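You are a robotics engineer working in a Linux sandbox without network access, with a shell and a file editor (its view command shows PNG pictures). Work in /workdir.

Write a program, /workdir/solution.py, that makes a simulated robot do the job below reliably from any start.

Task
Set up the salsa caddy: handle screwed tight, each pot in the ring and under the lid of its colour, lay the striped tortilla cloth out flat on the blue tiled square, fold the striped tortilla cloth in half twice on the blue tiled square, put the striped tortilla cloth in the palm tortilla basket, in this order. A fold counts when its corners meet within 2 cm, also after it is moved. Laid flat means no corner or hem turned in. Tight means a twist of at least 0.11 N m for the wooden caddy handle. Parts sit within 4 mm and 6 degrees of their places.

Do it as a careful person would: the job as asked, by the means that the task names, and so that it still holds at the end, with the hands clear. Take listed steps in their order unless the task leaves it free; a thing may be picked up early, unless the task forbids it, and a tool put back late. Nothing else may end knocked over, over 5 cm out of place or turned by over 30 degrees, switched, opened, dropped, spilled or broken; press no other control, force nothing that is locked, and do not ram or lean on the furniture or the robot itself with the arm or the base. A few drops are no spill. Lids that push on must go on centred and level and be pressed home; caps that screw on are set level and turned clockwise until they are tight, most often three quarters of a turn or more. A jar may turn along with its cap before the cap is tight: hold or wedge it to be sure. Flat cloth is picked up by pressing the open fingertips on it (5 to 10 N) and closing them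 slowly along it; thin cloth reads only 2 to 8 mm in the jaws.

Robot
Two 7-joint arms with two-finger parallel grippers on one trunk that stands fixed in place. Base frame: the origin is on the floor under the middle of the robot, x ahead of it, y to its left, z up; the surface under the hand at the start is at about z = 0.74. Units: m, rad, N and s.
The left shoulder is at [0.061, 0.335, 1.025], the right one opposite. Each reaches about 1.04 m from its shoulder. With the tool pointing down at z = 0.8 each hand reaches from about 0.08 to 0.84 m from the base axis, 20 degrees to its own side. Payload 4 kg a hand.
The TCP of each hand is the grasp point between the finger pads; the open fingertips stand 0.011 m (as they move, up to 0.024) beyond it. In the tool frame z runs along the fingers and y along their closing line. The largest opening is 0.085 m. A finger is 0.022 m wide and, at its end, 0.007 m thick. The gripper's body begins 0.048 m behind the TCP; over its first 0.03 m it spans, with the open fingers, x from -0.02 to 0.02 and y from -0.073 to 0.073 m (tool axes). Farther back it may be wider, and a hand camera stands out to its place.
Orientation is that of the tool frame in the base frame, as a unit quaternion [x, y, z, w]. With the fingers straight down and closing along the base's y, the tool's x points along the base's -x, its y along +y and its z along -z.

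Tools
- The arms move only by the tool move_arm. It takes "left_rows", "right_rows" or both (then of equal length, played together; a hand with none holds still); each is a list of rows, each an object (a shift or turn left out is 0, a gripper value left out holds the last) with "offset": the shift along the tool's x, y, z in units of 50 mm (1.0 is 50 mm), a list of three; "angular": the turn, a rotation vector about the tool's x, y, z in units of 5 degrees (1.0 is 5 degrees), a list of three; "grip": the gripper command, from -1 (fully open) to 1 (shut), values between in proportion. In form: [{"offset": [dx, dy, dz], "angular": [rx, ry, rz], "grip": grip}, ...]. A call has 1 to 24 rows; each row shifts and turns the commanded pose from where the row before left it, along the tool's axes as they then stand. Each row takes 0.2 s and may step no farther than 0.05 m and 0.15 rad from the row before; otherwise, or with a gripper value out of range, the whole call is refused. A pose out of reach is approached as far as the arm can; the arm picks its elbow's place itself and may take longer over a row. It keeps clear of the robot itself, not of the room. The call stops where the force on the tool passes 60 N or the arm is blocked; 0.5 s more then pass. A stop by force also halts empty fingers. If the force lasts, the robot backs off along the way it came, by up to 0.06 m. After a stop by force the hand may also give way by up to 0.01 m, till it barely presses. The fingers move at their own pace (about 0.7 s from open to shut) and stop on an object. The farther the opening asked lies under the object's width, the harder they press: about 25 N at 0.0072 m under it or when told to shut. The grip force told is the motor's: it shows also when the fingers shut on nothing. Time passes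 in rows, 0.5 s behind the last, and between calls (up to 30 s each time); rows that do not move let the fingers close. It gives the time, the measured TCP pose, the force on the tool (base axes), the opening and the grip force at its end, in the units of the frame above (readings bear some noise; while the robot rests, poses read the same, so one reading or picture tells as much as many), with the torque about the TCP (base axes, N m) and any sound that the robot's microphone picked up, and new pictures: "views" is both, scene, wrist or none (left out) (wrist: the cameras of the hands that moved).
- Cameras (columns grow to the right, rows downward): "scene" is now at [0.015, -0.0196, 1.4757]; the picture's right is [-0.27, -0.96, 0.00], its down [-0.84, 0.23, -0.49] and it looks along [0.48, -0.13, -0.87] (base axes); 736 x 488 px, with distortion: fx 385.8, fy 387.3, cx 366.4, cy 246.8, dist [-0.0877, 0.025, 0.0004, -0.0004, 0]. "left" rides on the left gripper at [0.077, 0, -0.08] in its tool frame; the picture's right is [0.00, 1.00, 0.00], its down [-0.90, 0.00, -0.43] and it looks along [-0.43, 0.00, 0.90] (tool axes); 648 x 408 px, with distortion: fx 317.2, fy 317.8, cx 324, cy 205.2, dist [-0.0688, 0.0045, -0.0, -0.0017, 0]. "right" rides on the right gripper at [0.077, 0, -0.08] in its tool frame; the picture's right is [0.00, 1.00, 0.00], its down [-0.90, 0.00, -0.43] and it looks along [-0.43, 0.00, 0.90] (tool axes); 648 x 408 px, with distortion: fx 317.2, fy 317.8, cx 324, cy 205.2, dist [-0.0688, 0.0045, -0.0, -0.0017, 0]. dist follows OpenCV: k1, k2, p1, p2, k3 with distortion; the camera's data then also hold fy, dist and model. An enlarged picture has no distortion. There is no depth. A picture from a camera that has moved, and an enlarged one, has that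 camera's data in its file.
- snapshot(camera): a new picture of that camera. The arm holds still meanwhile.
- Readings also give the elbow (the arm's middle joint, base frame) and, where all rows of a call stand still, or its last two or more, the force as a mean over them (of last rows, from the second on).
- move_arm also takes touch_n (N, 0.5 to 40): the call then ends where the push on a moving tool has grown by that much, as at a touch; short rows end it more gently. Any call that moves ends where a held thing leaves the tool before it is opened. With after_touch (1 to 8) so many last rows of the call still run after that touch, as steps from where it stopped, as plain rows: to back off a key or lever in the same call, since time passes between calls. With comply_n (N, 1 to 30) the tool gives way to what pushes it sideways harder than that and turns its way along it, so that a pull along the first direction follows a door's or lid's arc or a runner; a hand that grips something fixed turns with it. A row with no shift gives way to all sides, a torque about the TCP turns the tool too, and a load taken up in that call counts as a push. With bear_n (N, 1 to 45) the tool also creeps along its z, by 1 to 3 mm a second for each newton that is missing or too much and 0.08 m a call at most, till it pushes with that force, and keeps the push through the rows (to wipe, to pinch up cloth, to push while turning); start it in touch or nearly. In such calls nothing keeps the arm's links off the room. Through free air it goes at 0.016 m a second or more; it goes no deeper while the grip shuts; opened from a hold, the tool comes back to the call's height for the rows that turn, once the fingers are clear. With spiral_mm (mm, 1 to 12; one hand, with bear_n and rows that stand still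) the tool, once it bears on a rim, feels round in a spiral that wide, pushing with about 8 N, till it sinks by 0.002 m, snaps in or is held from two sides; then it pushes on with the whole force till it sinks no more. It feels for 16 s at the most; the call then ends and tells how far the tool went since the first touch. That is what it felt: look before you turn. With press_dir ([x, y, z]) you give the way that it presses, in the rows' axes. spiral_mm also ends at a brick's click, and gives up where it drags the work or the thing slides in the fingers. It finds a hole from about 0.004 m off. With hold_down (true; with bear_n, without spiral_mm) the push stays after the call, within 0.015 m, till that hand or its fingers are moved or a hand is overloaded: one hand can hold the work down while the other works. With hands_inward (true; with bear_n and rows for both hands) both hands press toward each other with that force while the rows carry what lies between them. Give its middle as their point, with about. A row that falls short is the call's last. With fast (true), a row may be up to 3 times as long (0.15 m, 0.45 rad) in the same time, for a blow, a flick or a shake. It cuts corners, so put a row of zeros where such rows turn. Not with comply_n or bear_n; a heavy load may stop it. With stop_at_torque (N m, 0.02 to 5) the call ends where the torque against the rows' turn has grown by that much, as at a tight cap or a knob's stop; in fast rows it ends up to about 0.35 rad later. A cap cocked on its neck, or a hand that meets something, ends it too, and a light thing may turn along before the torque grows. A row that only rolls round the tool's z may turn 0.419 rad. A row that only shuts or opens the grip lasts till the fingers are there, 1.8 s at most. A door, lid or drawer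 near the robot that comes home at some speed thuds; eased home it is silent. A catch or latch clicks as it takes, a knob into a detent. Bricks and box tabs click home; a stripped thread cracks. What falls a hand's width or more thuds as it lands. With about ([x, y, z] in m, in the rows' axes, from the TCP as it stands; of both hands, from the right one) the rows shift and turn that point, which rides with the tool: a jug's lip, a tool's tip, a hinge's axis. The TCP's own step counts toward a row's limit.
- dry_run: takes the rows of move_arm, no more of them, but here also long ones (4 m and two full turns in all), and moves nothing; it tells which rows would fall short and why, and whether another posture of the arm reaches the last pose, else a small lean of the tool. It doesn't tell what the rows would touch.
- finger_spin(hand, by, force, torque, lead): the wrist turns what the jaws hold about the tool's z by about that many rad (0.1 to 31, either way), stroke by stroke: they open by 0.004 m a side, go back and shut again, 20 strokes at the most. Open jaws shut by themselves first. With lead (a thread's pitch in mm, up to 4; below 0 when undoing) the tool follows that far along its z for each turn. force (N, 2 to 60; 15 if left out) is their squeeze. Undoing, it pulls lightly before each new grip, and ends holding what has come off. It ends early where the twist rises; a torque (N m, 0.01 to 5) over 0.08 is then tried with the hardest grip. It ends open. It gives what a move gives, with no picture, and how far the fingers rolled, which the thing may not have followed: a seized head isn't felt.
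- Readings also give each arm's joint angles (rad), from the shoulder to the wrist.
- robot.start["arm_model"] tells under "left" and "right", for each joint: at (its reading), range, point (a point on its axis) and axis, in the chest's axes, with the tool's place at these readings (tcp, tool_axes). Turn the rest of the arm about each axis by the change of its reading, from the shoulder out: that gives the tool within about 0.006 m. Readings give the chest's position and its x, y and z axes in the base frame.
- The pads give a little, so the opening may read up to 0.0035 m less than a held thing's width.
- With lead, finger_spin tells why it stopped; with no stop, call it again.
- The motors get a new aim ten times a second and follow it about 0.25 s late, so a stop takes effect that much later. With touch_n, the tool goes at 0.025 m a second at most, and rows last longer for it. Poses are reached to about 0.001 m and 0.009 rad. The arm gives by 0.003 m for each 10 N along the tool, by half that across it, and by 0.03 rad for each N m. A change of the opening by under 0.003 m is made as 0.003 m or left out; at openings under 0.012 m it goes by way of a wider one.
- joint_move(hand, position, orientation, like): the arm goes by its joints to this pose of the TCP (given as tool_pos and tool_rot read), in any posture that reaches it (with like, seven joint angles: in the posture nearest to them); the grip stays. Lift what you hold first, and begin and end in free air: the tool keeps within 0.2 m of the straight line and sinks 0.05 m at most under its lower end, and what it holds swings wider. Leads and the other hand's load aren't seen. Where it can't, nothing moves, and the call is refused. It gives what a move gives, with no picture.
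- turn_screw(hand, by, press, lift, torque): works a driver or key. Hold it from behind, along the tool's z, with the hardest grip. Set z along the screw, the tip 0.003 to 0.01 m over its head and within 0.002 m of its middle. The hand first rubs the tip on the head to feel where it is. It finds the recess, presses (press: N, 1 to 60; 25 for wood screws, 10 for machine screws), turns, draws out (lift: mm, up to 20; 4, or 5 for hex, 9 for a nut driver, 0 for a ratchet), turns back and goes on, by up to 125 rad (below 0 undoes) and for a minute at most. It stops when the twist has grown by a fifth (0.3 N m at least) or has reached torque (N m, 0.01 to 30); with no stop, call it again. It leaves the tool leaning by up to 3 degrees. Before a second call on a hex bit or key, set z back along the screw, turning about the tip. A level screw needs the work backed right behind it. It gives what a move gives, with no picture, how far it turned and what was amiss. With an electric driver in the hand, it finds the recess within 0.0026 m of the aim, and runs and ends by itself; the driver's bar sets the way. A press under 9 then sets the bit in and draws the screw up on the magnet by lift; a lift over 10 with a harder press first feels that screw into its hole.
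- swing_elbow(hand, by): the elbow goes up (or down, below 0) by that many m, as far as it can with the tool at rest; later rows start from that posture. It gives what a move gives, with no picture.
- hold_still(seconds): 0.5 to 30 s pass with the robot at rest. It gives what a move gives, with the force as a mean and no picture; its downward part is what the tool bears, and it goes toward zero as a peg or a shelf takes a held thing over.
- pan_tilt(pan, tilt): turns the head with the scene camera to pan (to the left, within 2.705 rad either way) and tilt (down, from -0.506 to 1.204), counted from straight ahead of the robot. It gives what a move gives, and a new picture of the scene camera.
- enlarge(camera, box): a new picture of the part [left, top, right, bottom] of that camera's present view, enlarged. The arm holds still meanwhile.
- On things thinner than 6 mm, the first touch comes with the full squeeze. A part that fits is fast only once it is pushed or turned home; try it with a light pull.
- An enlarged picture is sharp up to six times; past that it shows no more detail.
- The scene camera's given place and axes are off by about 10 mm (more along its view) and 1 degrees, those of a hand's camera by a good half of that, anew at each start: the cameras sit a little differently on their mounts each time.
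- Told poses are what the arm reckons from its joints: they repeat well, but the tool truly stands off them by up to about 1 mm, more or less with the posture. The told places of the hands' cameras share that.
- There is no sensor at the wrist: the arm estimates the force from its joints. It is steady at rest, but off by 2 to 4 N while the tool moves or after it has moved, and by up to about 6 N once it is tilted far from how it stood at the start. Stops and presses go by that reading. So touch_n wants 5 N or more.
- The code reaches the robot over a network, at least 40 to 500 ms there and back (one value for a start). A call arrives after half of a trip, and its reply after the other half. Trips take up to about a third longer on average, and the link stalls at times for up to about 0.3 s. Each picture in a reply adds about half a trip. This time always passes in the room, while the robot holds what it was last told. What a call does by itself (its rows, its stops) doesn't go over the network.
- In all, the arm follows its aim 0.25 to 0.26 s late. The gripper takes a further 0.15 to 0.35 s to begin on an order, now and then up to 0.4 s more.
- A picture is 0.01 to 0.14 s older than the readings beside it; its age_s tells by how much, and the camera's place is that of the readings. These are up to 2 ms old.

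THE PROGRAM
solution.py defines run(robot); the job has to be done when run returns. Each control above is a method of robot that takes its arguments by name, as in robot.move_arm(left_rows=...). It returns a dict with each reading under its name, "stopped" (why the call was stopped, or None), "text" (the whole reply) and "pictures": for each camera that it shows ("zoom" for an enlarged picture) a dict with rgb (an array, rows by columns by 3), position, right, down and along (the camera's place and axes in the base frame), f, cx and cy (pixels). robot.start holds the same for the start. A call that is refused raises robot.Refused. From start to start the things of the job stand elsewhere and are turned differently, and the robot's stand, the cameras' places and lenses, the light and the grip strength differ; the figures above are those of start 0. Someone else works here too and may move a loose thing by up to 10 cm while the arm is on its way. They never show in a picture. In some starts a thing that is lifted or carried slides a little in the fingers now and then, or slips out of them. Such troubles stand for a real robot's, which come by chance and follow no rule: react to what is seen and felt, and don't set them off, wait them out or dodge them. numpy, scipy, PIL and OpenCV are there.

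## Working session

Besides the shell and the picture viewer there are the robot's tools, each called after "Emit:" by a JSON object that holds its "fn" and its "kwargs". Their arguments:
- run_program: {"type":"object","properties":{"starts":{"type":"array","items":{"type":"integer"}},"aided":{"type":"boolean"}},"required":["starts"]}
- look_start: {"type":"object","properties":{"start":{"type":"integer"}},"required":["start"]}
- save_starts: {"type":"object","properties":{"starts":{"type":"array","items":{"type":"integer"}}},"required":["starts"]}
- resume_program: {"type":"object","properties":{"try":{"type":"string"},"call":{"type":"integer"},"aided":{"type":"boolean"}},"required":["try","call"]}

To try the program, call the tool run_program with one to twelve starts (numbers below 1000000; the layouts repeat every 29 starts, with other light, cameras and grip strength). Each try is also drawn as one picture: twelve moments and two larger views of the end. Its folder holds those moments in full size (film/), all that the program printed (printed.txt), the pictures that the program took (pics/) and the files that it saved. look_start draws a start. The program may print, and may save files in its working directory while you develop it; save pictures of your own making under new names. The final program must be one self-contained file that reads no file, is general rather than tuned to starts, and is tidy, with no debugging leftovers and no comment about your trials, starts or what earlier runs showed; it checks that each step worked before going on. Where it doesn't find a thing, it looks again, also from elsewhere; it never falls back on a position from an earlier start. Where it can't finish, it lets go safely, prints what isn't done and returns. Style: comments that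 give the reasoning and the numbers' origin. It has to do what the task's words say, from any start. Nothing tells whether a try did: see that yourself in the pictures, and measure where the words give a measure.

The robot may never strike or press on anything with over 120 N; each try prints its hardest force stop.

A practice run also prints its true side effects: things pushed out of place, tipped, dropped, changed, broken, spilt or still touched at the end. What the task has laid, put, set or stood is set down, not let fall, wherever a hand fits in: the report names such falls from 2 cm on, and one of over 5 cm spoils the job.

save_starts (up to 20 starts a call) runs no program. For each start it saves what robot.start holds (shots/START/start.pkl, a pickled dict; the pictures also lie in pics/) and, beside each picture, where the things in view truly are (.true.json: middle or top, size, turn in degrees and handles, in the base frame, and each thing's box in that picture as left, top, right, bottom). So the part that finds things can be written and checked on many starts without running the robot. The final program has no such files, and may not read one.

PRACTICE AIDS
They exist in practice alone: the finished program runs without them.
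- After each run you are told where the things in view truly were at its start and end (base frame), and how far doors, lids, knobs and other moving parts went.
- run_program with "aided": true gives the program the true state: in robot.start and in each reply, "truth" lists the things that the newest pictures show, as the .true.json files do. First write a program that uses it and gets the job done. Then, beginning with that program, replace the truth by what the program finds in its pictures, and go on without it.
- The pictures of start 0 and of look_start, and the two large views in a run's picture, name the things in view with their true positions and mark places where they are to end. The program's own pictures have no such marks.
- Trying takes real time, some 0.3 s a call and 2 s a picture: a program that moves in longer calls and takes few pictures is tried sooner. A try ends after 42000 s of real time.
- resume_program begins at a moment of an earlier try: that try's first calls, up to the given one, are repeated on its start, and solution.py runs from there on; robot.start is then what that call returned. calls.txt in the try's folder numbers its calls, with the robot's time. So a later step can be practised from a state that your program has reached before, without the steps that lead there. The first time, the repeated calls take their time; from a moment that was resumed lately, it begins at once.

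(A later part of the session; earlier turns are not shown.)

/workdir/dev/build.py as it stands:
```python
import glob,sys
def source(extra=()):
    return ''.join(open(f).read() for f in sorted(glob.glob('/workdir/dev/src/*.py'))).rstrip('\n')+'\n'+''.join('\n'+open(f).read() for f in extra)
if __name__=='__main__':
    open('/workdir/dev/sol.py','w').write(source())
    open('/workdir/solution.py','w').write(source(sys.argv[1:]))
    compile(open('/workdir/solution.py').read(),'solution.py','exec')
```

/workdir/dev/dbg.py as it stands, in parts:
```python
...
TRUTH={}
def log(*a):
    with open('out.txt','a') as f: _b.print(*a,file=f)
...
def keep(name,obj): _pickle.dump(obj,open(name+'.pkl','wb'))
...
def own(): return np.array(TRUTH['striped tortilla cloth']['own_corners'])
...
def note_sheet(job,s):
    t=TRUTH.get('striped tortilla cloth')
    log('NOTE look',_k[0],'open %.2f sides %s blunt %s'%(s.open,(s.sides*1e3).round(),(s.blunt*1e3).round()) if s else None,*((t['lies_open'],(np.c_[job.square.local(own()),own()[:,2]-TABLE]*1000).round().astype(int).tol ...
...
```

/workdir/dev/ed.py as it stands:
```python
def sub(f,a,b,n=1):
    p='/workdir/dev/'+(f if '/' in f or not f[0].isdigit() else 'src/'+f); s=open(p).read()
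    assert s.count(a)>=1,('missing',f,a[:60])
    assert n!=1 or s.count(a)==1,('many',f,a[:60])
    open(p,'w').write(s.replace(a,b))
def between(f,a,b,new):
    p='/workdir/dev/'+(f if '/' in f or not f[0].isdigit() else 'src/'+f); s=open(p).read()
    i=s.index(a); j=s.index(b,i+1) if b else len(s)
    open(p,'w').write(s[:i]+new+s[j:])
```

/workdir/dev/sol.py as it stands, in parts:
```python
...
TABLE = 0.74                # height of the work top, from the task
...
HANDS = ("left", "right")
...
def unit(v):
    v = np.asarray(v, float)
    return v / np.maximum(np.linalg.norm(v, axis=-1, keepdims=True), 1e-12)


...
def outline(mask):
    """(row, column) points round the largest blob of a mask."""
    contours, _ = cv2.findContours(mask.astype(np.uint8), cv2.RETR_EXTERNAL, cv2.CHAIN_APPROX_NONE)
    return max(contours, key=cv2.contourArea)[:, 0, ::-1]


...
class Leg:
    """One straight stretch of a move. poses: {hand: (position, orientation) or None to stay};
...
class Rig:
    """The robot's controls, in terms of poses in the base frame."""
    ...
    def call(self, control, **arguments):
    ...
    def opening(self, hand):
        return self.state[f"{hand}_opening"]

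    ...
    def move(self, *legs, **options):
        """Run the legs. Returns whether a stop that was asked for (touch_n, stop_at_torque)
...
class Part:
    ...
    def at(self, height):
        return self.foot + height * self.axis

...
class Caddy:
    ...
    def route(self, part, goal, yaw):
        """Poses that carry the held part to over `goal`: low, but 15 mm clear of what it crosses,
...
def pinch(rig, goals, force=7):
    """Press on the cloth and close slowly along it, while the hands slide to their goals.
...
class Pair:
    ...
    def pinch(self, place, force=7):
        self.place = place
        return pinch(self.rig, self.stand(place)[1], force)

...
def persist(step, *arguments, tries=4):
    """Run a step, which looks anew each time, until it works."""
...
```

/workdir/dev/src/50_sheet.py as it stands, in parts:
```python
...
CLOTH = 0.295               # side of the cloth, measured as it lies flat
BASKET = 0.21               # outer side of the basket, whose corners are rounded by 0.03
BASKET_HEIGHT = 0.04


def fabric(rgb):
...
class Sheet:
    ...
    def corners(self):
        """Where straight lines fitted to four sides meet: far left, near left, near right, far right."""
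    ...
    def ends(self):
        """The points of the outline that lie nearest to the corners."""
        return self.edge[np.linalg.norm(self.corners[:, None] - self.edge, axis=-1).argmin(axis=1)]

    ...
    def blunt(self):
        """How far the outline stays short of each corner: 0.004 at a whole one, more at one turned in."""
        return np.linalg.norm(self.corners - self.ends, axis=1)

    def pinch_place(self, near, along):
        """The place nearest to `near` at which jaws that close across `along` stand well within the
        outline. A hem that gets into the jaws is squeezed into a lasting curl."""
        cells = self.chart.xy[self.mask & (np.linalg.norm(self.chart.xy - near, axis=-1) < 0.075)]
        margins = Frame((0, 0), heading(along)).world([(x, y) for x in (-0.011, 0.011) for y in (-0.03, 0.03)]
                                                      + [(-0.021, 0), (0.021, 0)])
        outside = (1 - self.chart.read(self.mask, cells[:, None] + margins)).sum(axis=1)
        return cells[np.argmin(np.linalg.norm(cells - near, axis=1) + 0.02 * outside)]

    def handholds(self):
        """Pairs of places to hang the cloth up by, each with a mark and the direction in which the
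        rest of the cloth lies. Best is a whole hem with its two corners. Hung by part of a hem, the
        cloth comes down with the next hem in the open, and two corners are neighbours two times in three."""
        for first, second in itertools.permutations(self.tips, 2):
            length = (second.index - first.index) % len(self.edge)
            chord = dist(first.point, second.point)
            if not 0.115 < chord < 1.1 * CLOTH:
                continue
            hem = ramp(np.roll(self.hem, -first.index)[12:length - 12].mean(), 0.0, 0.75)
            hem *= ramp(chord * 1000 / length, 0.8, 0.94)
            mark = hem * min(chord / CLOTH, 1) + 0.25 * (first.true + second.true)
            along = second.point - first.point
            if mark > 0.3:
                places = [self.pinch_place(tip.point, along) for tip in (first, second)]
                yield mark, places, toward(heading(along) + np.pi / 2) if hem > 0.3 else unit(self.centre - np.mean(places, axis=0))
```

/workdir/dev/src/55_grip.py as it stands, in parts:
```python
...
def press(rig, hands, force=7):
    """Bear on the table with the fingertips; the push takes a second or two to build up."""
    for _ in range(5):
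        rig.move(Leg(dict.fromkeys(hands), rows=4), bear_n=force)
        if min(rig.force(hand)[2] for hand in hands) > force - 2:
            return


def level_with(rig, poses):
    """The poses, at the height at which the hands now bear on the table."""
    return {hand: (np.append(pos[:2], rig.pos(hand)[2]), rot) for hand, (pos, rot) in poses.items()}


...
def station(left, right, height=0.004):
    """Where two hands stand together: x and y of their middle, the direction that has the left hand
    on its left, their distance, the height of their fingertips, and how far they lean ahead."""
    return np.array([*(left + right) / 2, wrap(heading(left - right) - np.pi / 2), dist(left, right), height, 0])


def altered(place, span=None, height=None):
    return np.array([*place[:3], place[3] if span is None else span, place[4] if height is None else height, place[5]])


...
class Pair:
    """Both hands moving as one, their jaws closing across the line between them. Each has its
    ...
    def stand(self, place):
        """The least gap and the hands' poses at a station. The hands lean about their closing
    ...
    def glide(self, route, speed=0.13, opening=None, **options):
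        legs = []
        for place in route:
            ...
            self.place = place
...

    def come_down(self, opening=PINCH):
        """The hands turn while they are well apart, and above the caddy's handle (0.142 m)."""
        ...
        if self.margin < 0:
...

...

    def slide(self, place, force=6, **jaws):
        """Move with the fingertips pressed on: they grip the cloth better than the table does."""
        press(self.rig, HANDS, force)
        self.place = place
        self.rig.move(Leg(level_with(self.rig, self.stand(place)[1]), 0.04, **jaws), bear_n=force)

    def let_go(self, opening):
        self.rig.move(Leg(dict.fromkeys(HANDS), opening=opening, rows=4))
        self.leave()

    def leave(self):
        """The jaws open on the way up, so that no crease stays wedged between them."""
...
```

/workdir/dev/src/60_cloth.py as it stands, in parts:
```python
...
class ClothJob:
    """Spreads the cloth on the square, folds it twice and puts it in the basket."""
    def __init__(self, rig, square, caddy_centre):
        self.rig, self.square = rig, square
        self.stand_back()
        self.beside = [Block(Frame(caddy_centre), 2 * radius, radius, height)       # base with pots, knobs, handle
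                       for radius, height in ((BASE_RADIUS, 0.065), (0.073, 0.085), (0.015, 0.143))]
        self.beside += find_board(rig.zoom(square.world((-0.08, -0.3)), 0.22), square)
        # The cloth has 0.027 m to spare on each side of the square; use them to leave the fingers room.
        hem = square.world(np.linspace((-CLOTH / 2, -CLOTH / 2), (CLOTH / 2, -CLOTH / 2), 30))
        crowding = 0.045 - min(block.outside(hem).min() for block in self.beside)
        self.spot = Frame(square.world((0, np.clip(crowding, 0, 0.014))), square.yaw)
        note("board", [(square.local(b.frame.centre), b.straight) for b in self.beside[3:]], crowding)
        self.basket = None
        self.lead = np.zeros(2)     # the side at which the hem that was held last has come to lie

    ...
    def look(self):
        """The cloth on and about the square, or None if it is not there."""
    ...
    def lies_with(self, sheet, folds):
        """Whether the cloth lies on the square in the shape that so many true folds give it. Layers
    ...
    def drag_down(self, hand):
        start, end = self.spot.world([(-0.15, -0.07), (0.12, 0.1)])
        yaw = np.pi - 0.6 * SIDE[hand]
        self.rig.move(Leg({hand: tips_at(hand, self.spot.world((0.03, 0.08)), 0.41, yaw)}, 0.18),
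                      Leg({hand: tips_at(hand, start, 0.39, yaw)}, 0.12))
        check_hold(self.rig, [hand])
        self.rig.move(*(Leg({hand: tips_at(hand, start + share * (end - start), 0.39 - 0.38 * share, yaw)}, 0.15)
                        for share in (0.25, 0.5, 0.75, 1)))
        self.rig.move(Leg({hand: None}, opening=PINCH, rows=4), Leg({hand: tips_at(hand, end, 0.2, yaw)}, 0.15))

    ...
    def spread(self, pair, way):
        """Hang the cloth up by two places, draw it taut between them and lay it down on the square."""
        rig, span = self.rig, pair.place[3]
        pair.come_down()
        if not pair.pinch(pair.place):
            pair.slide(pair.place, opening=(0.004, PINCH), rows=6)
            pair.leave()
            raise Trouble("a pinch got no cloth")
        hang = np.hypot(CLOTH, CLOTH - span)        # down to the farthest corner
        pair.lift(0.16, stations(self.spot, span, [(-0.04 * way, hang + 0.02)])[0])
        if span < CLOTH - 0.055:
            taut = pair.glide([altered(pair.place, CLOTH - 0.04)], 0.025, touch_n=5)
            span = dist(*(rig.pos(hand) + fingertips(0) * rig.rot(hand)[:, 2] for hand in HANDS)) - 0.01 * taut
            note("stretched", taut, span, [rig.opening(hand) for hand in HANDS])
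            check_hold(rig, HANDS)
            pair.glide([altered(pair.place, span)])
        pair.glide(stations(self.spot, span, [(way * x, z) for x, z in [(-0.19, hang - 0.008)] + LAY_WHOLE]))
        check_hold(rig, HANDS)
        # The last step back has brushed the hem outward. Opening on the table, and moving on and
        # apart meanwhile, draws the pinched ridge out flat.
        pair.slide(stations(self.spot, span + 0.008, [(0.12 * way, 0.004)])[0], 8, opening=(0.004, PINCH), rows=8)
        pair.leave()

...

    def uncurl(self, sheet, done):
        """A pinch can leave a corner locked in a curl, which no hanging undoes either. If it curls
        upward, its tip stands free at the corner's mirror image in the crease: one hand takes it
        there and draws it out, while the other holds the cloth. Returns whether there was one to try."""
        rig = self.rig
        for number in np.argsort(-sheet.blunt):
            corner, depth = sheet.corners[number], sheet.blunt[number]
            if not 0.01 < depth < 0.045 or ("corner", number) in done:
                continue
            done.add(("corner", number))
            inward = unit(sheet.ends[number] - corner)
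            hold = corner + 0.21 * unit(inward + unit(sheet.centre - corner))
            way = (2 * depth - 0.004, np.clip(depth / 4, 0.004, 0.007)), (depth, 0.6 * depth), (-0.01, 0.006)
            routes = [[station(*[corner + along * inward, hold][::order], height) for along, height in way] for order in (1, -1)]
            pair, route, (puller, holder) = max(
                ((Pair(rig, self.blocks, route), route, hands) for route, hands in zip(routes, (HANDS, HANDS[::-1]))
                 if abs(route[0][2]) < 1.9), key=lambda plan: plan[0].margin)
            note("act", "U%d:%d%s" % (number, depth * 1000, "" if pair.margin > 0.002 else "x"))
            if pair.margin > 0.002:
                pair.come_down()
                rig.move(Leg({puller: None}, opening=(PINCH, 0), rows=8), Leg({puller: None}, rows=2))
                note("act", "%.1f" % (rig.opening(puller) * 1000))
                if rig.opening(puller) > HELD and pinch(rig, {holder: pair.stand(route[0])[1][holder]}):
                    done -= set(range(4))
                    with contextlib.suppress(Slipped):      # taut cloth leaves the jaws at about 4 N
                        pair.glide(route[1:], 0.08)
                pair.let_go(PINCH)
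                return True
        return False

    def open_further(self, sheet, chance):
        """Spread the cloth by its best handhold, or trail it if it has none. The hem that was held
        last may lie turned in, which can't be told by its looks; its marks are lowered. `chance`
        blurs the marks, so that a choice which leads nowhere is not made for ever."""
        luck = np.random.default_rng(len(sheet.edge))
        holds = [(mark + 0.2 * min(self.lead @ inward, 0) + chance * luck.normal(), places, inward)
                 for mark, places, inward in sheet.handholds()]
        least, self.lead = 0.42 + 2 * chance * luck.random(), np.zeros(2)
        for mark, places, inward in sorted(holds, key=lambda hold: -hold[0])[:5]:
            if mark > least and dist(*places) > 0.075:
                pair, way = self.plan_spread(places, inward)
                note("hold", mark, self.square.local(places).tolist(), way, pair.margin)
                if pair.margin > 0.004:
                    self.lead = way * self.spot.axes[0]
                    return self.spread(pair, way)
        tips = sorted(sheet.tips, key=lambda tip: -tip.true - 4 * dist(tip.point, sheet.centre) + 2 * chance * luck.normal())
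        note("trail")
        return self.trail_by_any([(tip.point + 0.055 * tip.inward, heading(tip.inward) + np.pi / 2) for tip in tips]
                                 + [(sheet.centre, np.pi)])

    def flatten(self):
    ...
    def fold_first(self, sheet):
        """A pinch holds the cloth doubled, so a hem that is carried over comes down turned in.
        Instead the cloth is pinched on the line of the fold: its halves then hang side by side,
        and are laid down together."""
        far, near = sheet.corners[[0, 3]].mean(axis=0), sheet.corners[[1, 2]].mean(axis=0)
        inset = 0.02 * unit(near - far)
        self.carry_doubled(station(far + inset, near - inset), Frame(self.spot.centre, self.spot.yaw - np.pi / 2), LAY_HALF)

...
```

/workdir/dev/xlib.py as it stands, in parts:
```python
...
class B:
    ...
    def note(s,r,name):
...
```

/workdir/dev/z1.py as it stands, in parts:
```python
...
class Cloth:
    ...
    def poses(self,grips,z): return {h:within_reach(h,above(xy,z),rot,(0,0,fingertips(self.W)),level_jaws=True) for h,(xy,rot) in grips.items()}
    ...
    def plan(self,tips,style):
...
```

```bash
cd /workdir/dev && cp -r src src_066 && cat > e1.py <<'EOF'
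from ed import *
sub('50_sheet.py','''BASKET_HEIGHT = 0.04
''','''BASKET_HEIGHT = 0.04
INSET = 0.032               # from a corner along the hem to a pinch: 2 cm of cloth stay beside the fingers
''')
sub('50_sheet.py','''    def pinch_place(self, near, along):
        """The place nearest to `near` at which jaws that close across `along` stand well within the
        outline. A hem that gets into the jaws is squeezed into a lasting curl."""
        cells = self.chart.xy[self.mask & (np.linalg.norm(self.chart.xy - near, axis=-1) < 0.075)]
''','''    def pinch_place(self, tip, along):
        """The place nearest to a tip at which jaws that close across `along` stand well within the
        outline. A hem that gets into the jaws is squeezed into a lasting curl."""
        near, inset = tip.point, INSET + 0.006 * (1 - tip.true)
        cells = self.chart.xy[self.mask & (np.linalg.norm(self.chart.xy - near, axis=-1) < 0.075)]
''')
sub('50_sheet.py','[(-0.021, 0), (0.021, 0)]','[(-inset, 0), (inset, 0)]')
sub('50_sheet.py','self.pinch_place(tip.point, along)','self.pinch_place(tip, along)')
sub('60_cloth.py','''        if span < CLOTH - 0.055:
            taut = pair.glide([altered(pair.place, CLOTH - 0.04)], 0.025, touch_n=5)
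''','''        if span < CLOTH - 2 * INSET - 0.015:
            taut = pair.glide([altered(pair.place, CLOTH - 2 * INSET)], 0.015, touch_n=5)
''')
sub('60_cloth.py','[(-0.15, -0.07), (0.12, 0.1)]','[(-0.16, -0.13), (0.15, 0.17)]')
sub('60_cloth.py','''        self.lead = np.zeros(2) ''','''        self.pulls = 0              # how often a curled corner has been pulled at
        self.lead = np.zeros(2) ''')
between('60_cloth.py','    def uncurl(','    def open_further(','''    def uncurl(self, sheet, done):
        """A pinch can lock a hem in a curl that keeps its corner turned in, however the cloth is hung.
        One hand rests on that corner while the other, pressing much harder, draws the hem out from
        under it. The lock is mostly on the hem of which less is turned in; the two hems take turns.
        Returns whether there was a corner to pull at."""
        rig, number = self.rig, np.argmax(sheet.blunt)
        corner, depth = sheet.corners[number], sheet.blunt[number]
        if not 0.01 < depth < 0.05:
            return False
        hems = unit(sheet.corners[[number - 1, number - 3]] - corner)
        local = (sheet.edge - corner) @ np.linalg.inv(hems)
        turned_in = [local[local[:, 1 - side] < 0.004, side].min() for side in (0, 1)]
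        rest = corner + 1.55 * depth * unit(unit(sheet.ends[number] - corner) + unit(hems.sum(axis=0)))
        travel = 2.8 * depth + 0.025        # twice what is turned in, and the finger's width
        for side in np.roll(np.argsort(turned_in), self.pulls):
            if (number, side) in done:
                continue
            done.add((number, side))
            way = [corner + (np.clip(0.27 - travel, 0.17, 0.2) + x, 0.014) @ hems for x in (0, travel)]
            routes = [[station(*[rest, place][::order]) for place in way] for order in (1, -1)]
            pair, end, puller = max(((Pair(rig, self.blocks, route), route[1], hand) for route, hand in zip(routes, HANDS[::-1])
                                     if abs(route[0][2]) < 1.9), key=lambda plan: plan[0].margin)
            note("act", "U%d.%d:%d(%d,%d)%s" % (number, side, depth * 1000, turned_in[0] * 1000, turned_in[1] * 1000, "" if pair.margin > 0.002 else "x"))
            if pair.margin > 0.002:
                self.pulls += 1
                done -= set(range(4))
                pair.come_down(0.005)
                press(rig, HANDS, 8)
                pair.slide(end, 30, [puller])
                pair.leave()
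                return True
        return False

''')
between('55_grip.py','    def slide(','    def let_go(','''    def slide(self, place, force=6, hands=HANDS, **jaws):
        """Move with the fingertips pressed on: they grip the cloth better than the table does."""
        press(self.rig, hands, force)
        self.place, poses = place, self.stand(place)[1]
        self.rig.move(Leg(level_with(self.rig, {hand: poses[hand] for hand in hands}), 0.04, **jaws), bear_n=force)

''')
sub('60_cloth.py','least, self.lead = 0.42 + 2 * chance * luck.random(), np.zeros(2)','least, self.lead = 0.33 + chance * luck.random(), np.zeros(2)')
EOF
python3 e1.py && cat folds.py && cat seq.py && python3 folds.py '066*' | cut -c1-200 | head -50
```

```text
import sys,glob,re,numpy as np
for r in sys.argv[1:]:
  for run in sorted(glob.glob('/workdir/runs/'+r)):
    prev=None;pin=[]
    for l in open(run+'/out.txt'):
        if l.startswith('NOTE pinch'): pin=[round(x*1e3,1) for x in eval(re.search(r'\[.*?\]',l).group(0))]
        if l.startswith('NOTE lifted'): pin+=[round(x*1e3,1) for x in eval(re.search(r'\[.*?\]',l).group(0))]
        if l.startswith('NOTE look'):
            m=re.search(r'([\d.]+) (\[\[.*\]\])',l)
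            if not m: continue
            o,c=float(m.group(1)),np.array(eval(m.group(2))); D=np.linalg.norm(c[:,None]-c,axis=2)
            me=re.search(r'sides (\[.*?\]) blunt (\[.*?\])',l); me=' '.join(re.sub(r'[\s.]+',' ',x) for x in me.groups()) if me else ''
            st=0 if o>.93 else 1 if .45<o<.56 and prev in(0,1) else 2 if .22<o<.33 and prev in(1,2,3) else None
            if st==2 and abs(c[:,1]).min()>200: st=3
            if st==1: print(run.split('/')[-1],'F1',pin,'gap %d'%np.sort(D,axis=1)[:,1].max(),me)
            if st==2 or (st==3 and prev==3): print(run.split('/')[-1],'   F2' if st==2 else '      B',pin,'gap %d'%D.max(),(c-c.mean(0)).round().astype(int)[:,:2].tolist(),me)
            prev=st
import sys,glob,re
for r in sys.argv[1:]:
  for run in sorted(glob.glob('/workdir/runs/'+r),key=lambda p:(p.split('_start')[0],int(p.split('start')[-1]))):
    o=[]
    for l in open(run+'/out.txt'):
        w=l.split()
        if l.startswith('NOTE look'): o.append('\n   ' [:0]+'| %s:%s'%(w[2],w[4] if w[3]=='open' else '-'))
        elif l.startswith('NOTE hold'): o.append('H%.1f%s'%(float(w[2]),'+' if float(w[-2])>0 else '-'))
        elif l.startswith('NOTE stretched'): o.append('s%s%d'%(w[2][0],float(w[3])*1e3))
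        elif l.startswith('NOTE trail'): o.append('T')
        elif l.startswith('NOTE smooth'): o.append('S')
        elif l.startswith('NOTE act'): o.append(' '.join(w[2:]))
        elif l.startswith('NOTE DONE'): o.append('DONE')
        elif l.startswith('PRINT') or re.match(r'^\w*\.?\w*(Error|Trouble|Slipped)',l) or l.startswith(('Trouble','Slipped')): o.append('['+l.strip().replace('PRINT ','').replace('flatten: ','')[:60]+']')
    print(run.split('/')[-1],' '.join(o))
066_start100 F1 [2.1, 2.1, 2.1, 2.1] gap 6 [294 145 294 147 ] [4 4 5 1 ]
066_start100    F2 [2.7, 3.6, 2.7, 3.6, 2.7, 3.6, 2.7, 3.6, 2.7, 3.6, 2.7, 3.6] gap 13 [[9, 2], [-2, -1], [-3, 1], [-4, -1]] [153 149 152 147 ] [4 4 7 3 ]
066_start100       B [4.8, 2.3, 4.4, 2.3] gap 8 [[4, 3], [0, 1], [-2, -1], [-2, -2]] [148 150 147 147 ] [1 4 2 4 ]
066_start110 F1 [2.0, 2.0, 2.0, 2.0] gap 5 [297 145 293 145 ] [5 4 4 1 ]
066_start110    F2 [2.0, 2.3, 2.0, 2.3, 2.0, 2.3, 2.0, 2.3, 2.0, 2.3, 2.0, 2.3] gap 114 [[22, 54], [1, 43], [-30, -46], [6, -52]] [149 187 178 140 ] [ 6 10 38 2 ]
066_start110    F2 [2.0, 2.3, 2.0, 2.3, 2.0, 2.3, 2.0, 2.3, 2.0, 2.3, 2.0, 2.3] gap 114 [[22, 54], [1, 43], [-30, -46], [6, -52]] [149 186 178 141 ] [ 6 9 37 2 ]
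066_start110    F2 [2.0, 3.5, 2.0, 3.5] gap 156 [[54, -21], [-66, 79], [7, 1], [6, -59]] [161 163 140 159 ] [ 2 9 21 24 ]
066_start87 F1 [2.0, 2.0, 2.0, 2.0] gap 24 [301 147 294 143 ] [15 2 5 4 ]
066_start87 F1 [2.0, 2.0, 2.0, 2.0] gap 24 [301 147 294 143 ] [15 2 5 5 ]
066_start87 F1 [2.0, 3.6, 2.0, 3.2] gap 203 [176 276 124 306 ] [ 6 33 1 14 ]
066_start87 F1 [2.0, 2.0, 2.0, 2.0] gap 42 [299 146 304 145 ] [10 3 7 6 ]
066_start87    F2 [2.0, 6.0, 2.0, 2.0, 2.0, 2.0, 2.0, 2.0, 2.0, 2.0, 2.0, 2.0] gap 63 [[-6, -29], [-14, -15], [-12, 23], [34, 20]] [153 182 167 148 ] [11 4 42 8 ]
066_start90 F1 [2.2, 2.2, 2.2, 2.2] gap 5 [295 143 294 146 ] [2 4 4 0 ]
066_start90    F2 [3.2, 3.2, 3.2, 3.2, 3.2, 3.2, 3.2, 3.2, 2.9, 3.2, 2.9, 3.2] gap 13 [[8, 2], [-1, -2], [-5, 0], [-3, -2]] [151 150 155 148 ] [6 4 5 5 ]
066_start90       B [3.6, 2.5, 3.2, 2.5] gap 9 [[5, -2], [-1, -1], [-2, 3], [-2, 0]] [146 146 145 145 ] [ 1 1 14 3 ]
066_start91 F1 [1.9, 2.4, 1.9, 1.9] gap 23 [305 138 297 148 ] [ 3 18 1 6 ]
066_start91 F1 [1.9, 2.4, 1.9, 1.9] gap 23 [305 139 297 148 ] [ 3 18 1 6 ]
066_start91 F1 [1.9, 1.9, 1.9, 1.9] gap 7 [295 147 296 143 ] [4 5 4 2 ]
066_start91    F2 [2.9, 2.9, 2.4, 2.9, 2.4, 2.9, 2.4, 2.9, 2.4, 2.9, 2.4, 2.9] gap 25 [[-6, 0], [18, 4], [-4, 0], [-6, -4]] [160 147 156 148 ] [5 3 5 3 ]
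066_start91    F2 [2.9, 2.9, 2.4, 2.9, 2.4, 2.9, 2.4, 2.9, 2.4, 2.9, 2.4, 2.9] gap 25 [[-6, 0], [18, 4], [-4, 0], [-6, -4]] [160 147 156 148 ] [5 3 6 2 ]
066_start91 F1 [1.9, 1.9, 1.9, 1.9] gap 10 [295 147 295 145 ] [5 4 5 1 ]
066_start91    F2 [2.9, 3.2, 2.9, 2.9, 2.9, 2.9, 2.9, 2.9, 2.9, 2.9, 2.9, 2.9] gap 27 [[-2, 2], [15, 5], [-11, -3], [-2, -3]] [155 156 153 143 ] [ 3 10 5 4 ]
066_start91       B [3.6, 4.3, 1.9, 4.0] gap 77 [[-19, -27], [17, 32], [11, 31], [-10, -37]] [180 166 149 141 ] [ 4 39 9 2 ]
066_start93 F1 [2.0, 2.0, 2.0, 2.0] gap 15 [296 146 294 146 ] [3 2 4 3 ]
066_start93    F2 [2.4, 2.8, 2.0, 2.8, 2.0, 2.8, 2.4, 2.8, 2.4, 2.8, 2.4, 2.8] gap 20 [[-8, -6], [8, 4], [8, 8], [-8, -6]] [158 154 148 146 ] [ 4 16 4 3 ]
066_start93    F2 [2.4, 2.8, 2.0, 2.8, 2.0, 2.8, 2.4, 2.8, 2.4, 2.8, 2.4, 2.8] gap 20 [[-8, -6], [8, 4], [8, 8], [-8, -6]] [158 153 148 146 ] [ 4 15 4 3 ]
066_start93    F2 [6.0, 4.0, 3.6, 3.2] gap 200 [[15, 50], [-82, -124], [40, 31], [28, 44]] [124 153 130 155 ] [18 1 9 9 ]
066_start93 F1 [2.0, 2.0, 2.0, 2.0] gap 12 [296 147 294 145 ] [4 4 4 1 ]
066_start97 F1 [2.0, 2.0, 2.0, 2.0] gap 13 [294 144 298 146 ] [3 5 3 2 ]
066_start97    F2 [2.8, 3.6, 2.8, 3.2, 2.8, 3.2, 2.8, 3.2, 2.8, 3.2, 2.8, 3.2] gap 18 [[-7, 0], [-1, -1], [11, 3], [-2, -3]] [154 146 152 145 ] [3 4 4 4 ]
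066_start97       B [3.6, 2.4, 3.2, 2.4] gap 15 [[-2, 2], [2, -2], [0, 0], [0, 0]] [148 149 149 148 ] [2 3 2 2 ]
066_start99 F1 [1.9, 1.9, 1.9, 1.9] gap 5 [297 144 291 144 ] [5 4 3 4 ]
066_start99    F2 [3.4, 2.7, 3.4, 2.3, 3.4, 2.3, 3.4, 2.3, 3.4, 2.3, 3.4, 2.3] gap 12 [[6, -4], [0, -2], [-4, 4], [-2, 3]] [153 146 153 144 ] [2 3 5 4 ]
066_start99       B [4.6, 3.0, 4.2, 2.7] gap 5 [[2, -1], [1, 1], [-2, 2], [-1, -2]] [149 149 149 149 ] [1 2 2 3 ]
```

```bash
cd /workdir/dev && cat > e2.py <<'EOF'
from ed import *
sub('60_cloth.py','+ x, 0.014) @ hems for x in (0, travel)]','+ x, 0.014) @ hems[[side, 1 - side]] for x in (0, travel)]')
sub('60_cloth.py','''        if not 0.01 < depth < 0.05:
            return False
''','''        if not 0.01 < depth < 0.05:
            self.pulls = 0
            return False
''')
sub('60_cloth.py','inset = 0.02 * unit(near - far)','inset = 0.028 * unit(near - far)')
EOF
python3 e2.py && cat > v1.py <<'EOF'
def corners_now(rig,sq):
    rig.call('enlarge',camera='scene',box=[200,100,540,400])
    return np.c_[sq.local(own()),own()[:,2]-TABLE]*1000
VAR=[(8,40,0),(16,40,0),(28,40,0),(16,60,0),(28,60,0),(16,40,1),(40,40,0),(28,28,0)]
def run(robot):
    rig=Rig(robot)
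    try:
        sq=persist(find_workplace,rig); keep('cal',(sq.centre,sq.yaw,rig.mounts,TRUTH))
        c=ClothJob(rig,sq,np.array(TRUTH['stone caddy base']['centre'][:2]))
        s=c.flatten(); c.fold_first(s); s=c.look(); note_sheet(c,s); note('act','F1:%s'%c.lies_with(s,1))
        left, right = s.corners[[0, 1]].mean(axis=0), s.corners[[2, 3]].mean(axis=0)
        across = unit(right - left); ahead=unit(s.corners[0]-s.corners[1])
        rng=np.random.default_rng(int(abs(sq.centre[0])*1e6))
        pair=None
        for x,i in zip((-.09,.09,-.05,.05,-.012,.02),rng.permutation(len(VAR))):
            F,W,seq=VAR[i]; W/=1e3
            st=station(left+.028*across+x*ahead,right-.016*across+x*ahead)
            if pair is None:
                pair=Pair(rig,c.blocks,[st,st+[*(.18*ahead),0,0,0,0]]); pair.margin=max(pair.margin,0) if pair.margin>-.003 else pair.margin; pair.come_down(W)
            else:
                pair.glide([altered(pair.place,height=.025)],.2); pair.glide([altered(st,height=.025),st],.2,W)
            press(rig,HANDS,F); a=corners_now(rig,sq)
            if seq:
                pinch(rig,{'right':pair.stand(st)[1]['right']},F); pinch(rig,{'left':pair.stand(st)[1]['left']},F)
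            else: pair.pinch(st,F)
            b=corners_now(rig,sq); o=[rig.opening(h) for h in HANDS]; rig.call('enlarge',camera='left',box=[174,130,474,408])
            with contextlib.suppress(Slipped): pair.slide(st,F,opening=(0.004,W),rows=8)
            d=corners_now(rig,sq)
            log('TRIAL',repr((VAR[i],x,o,a.round(1).tolist(),b.round(1).tolist(),d.round(1).tolist())))
        pair.leave(); s=c.look(); note_sheet(c,s)
        log('NOTE DONE')
    except Exception: log(_tb.format_exc())
LIMIT=16
EOF
python3 build.py dbg.py v1.py
```

```text
(no output)
```

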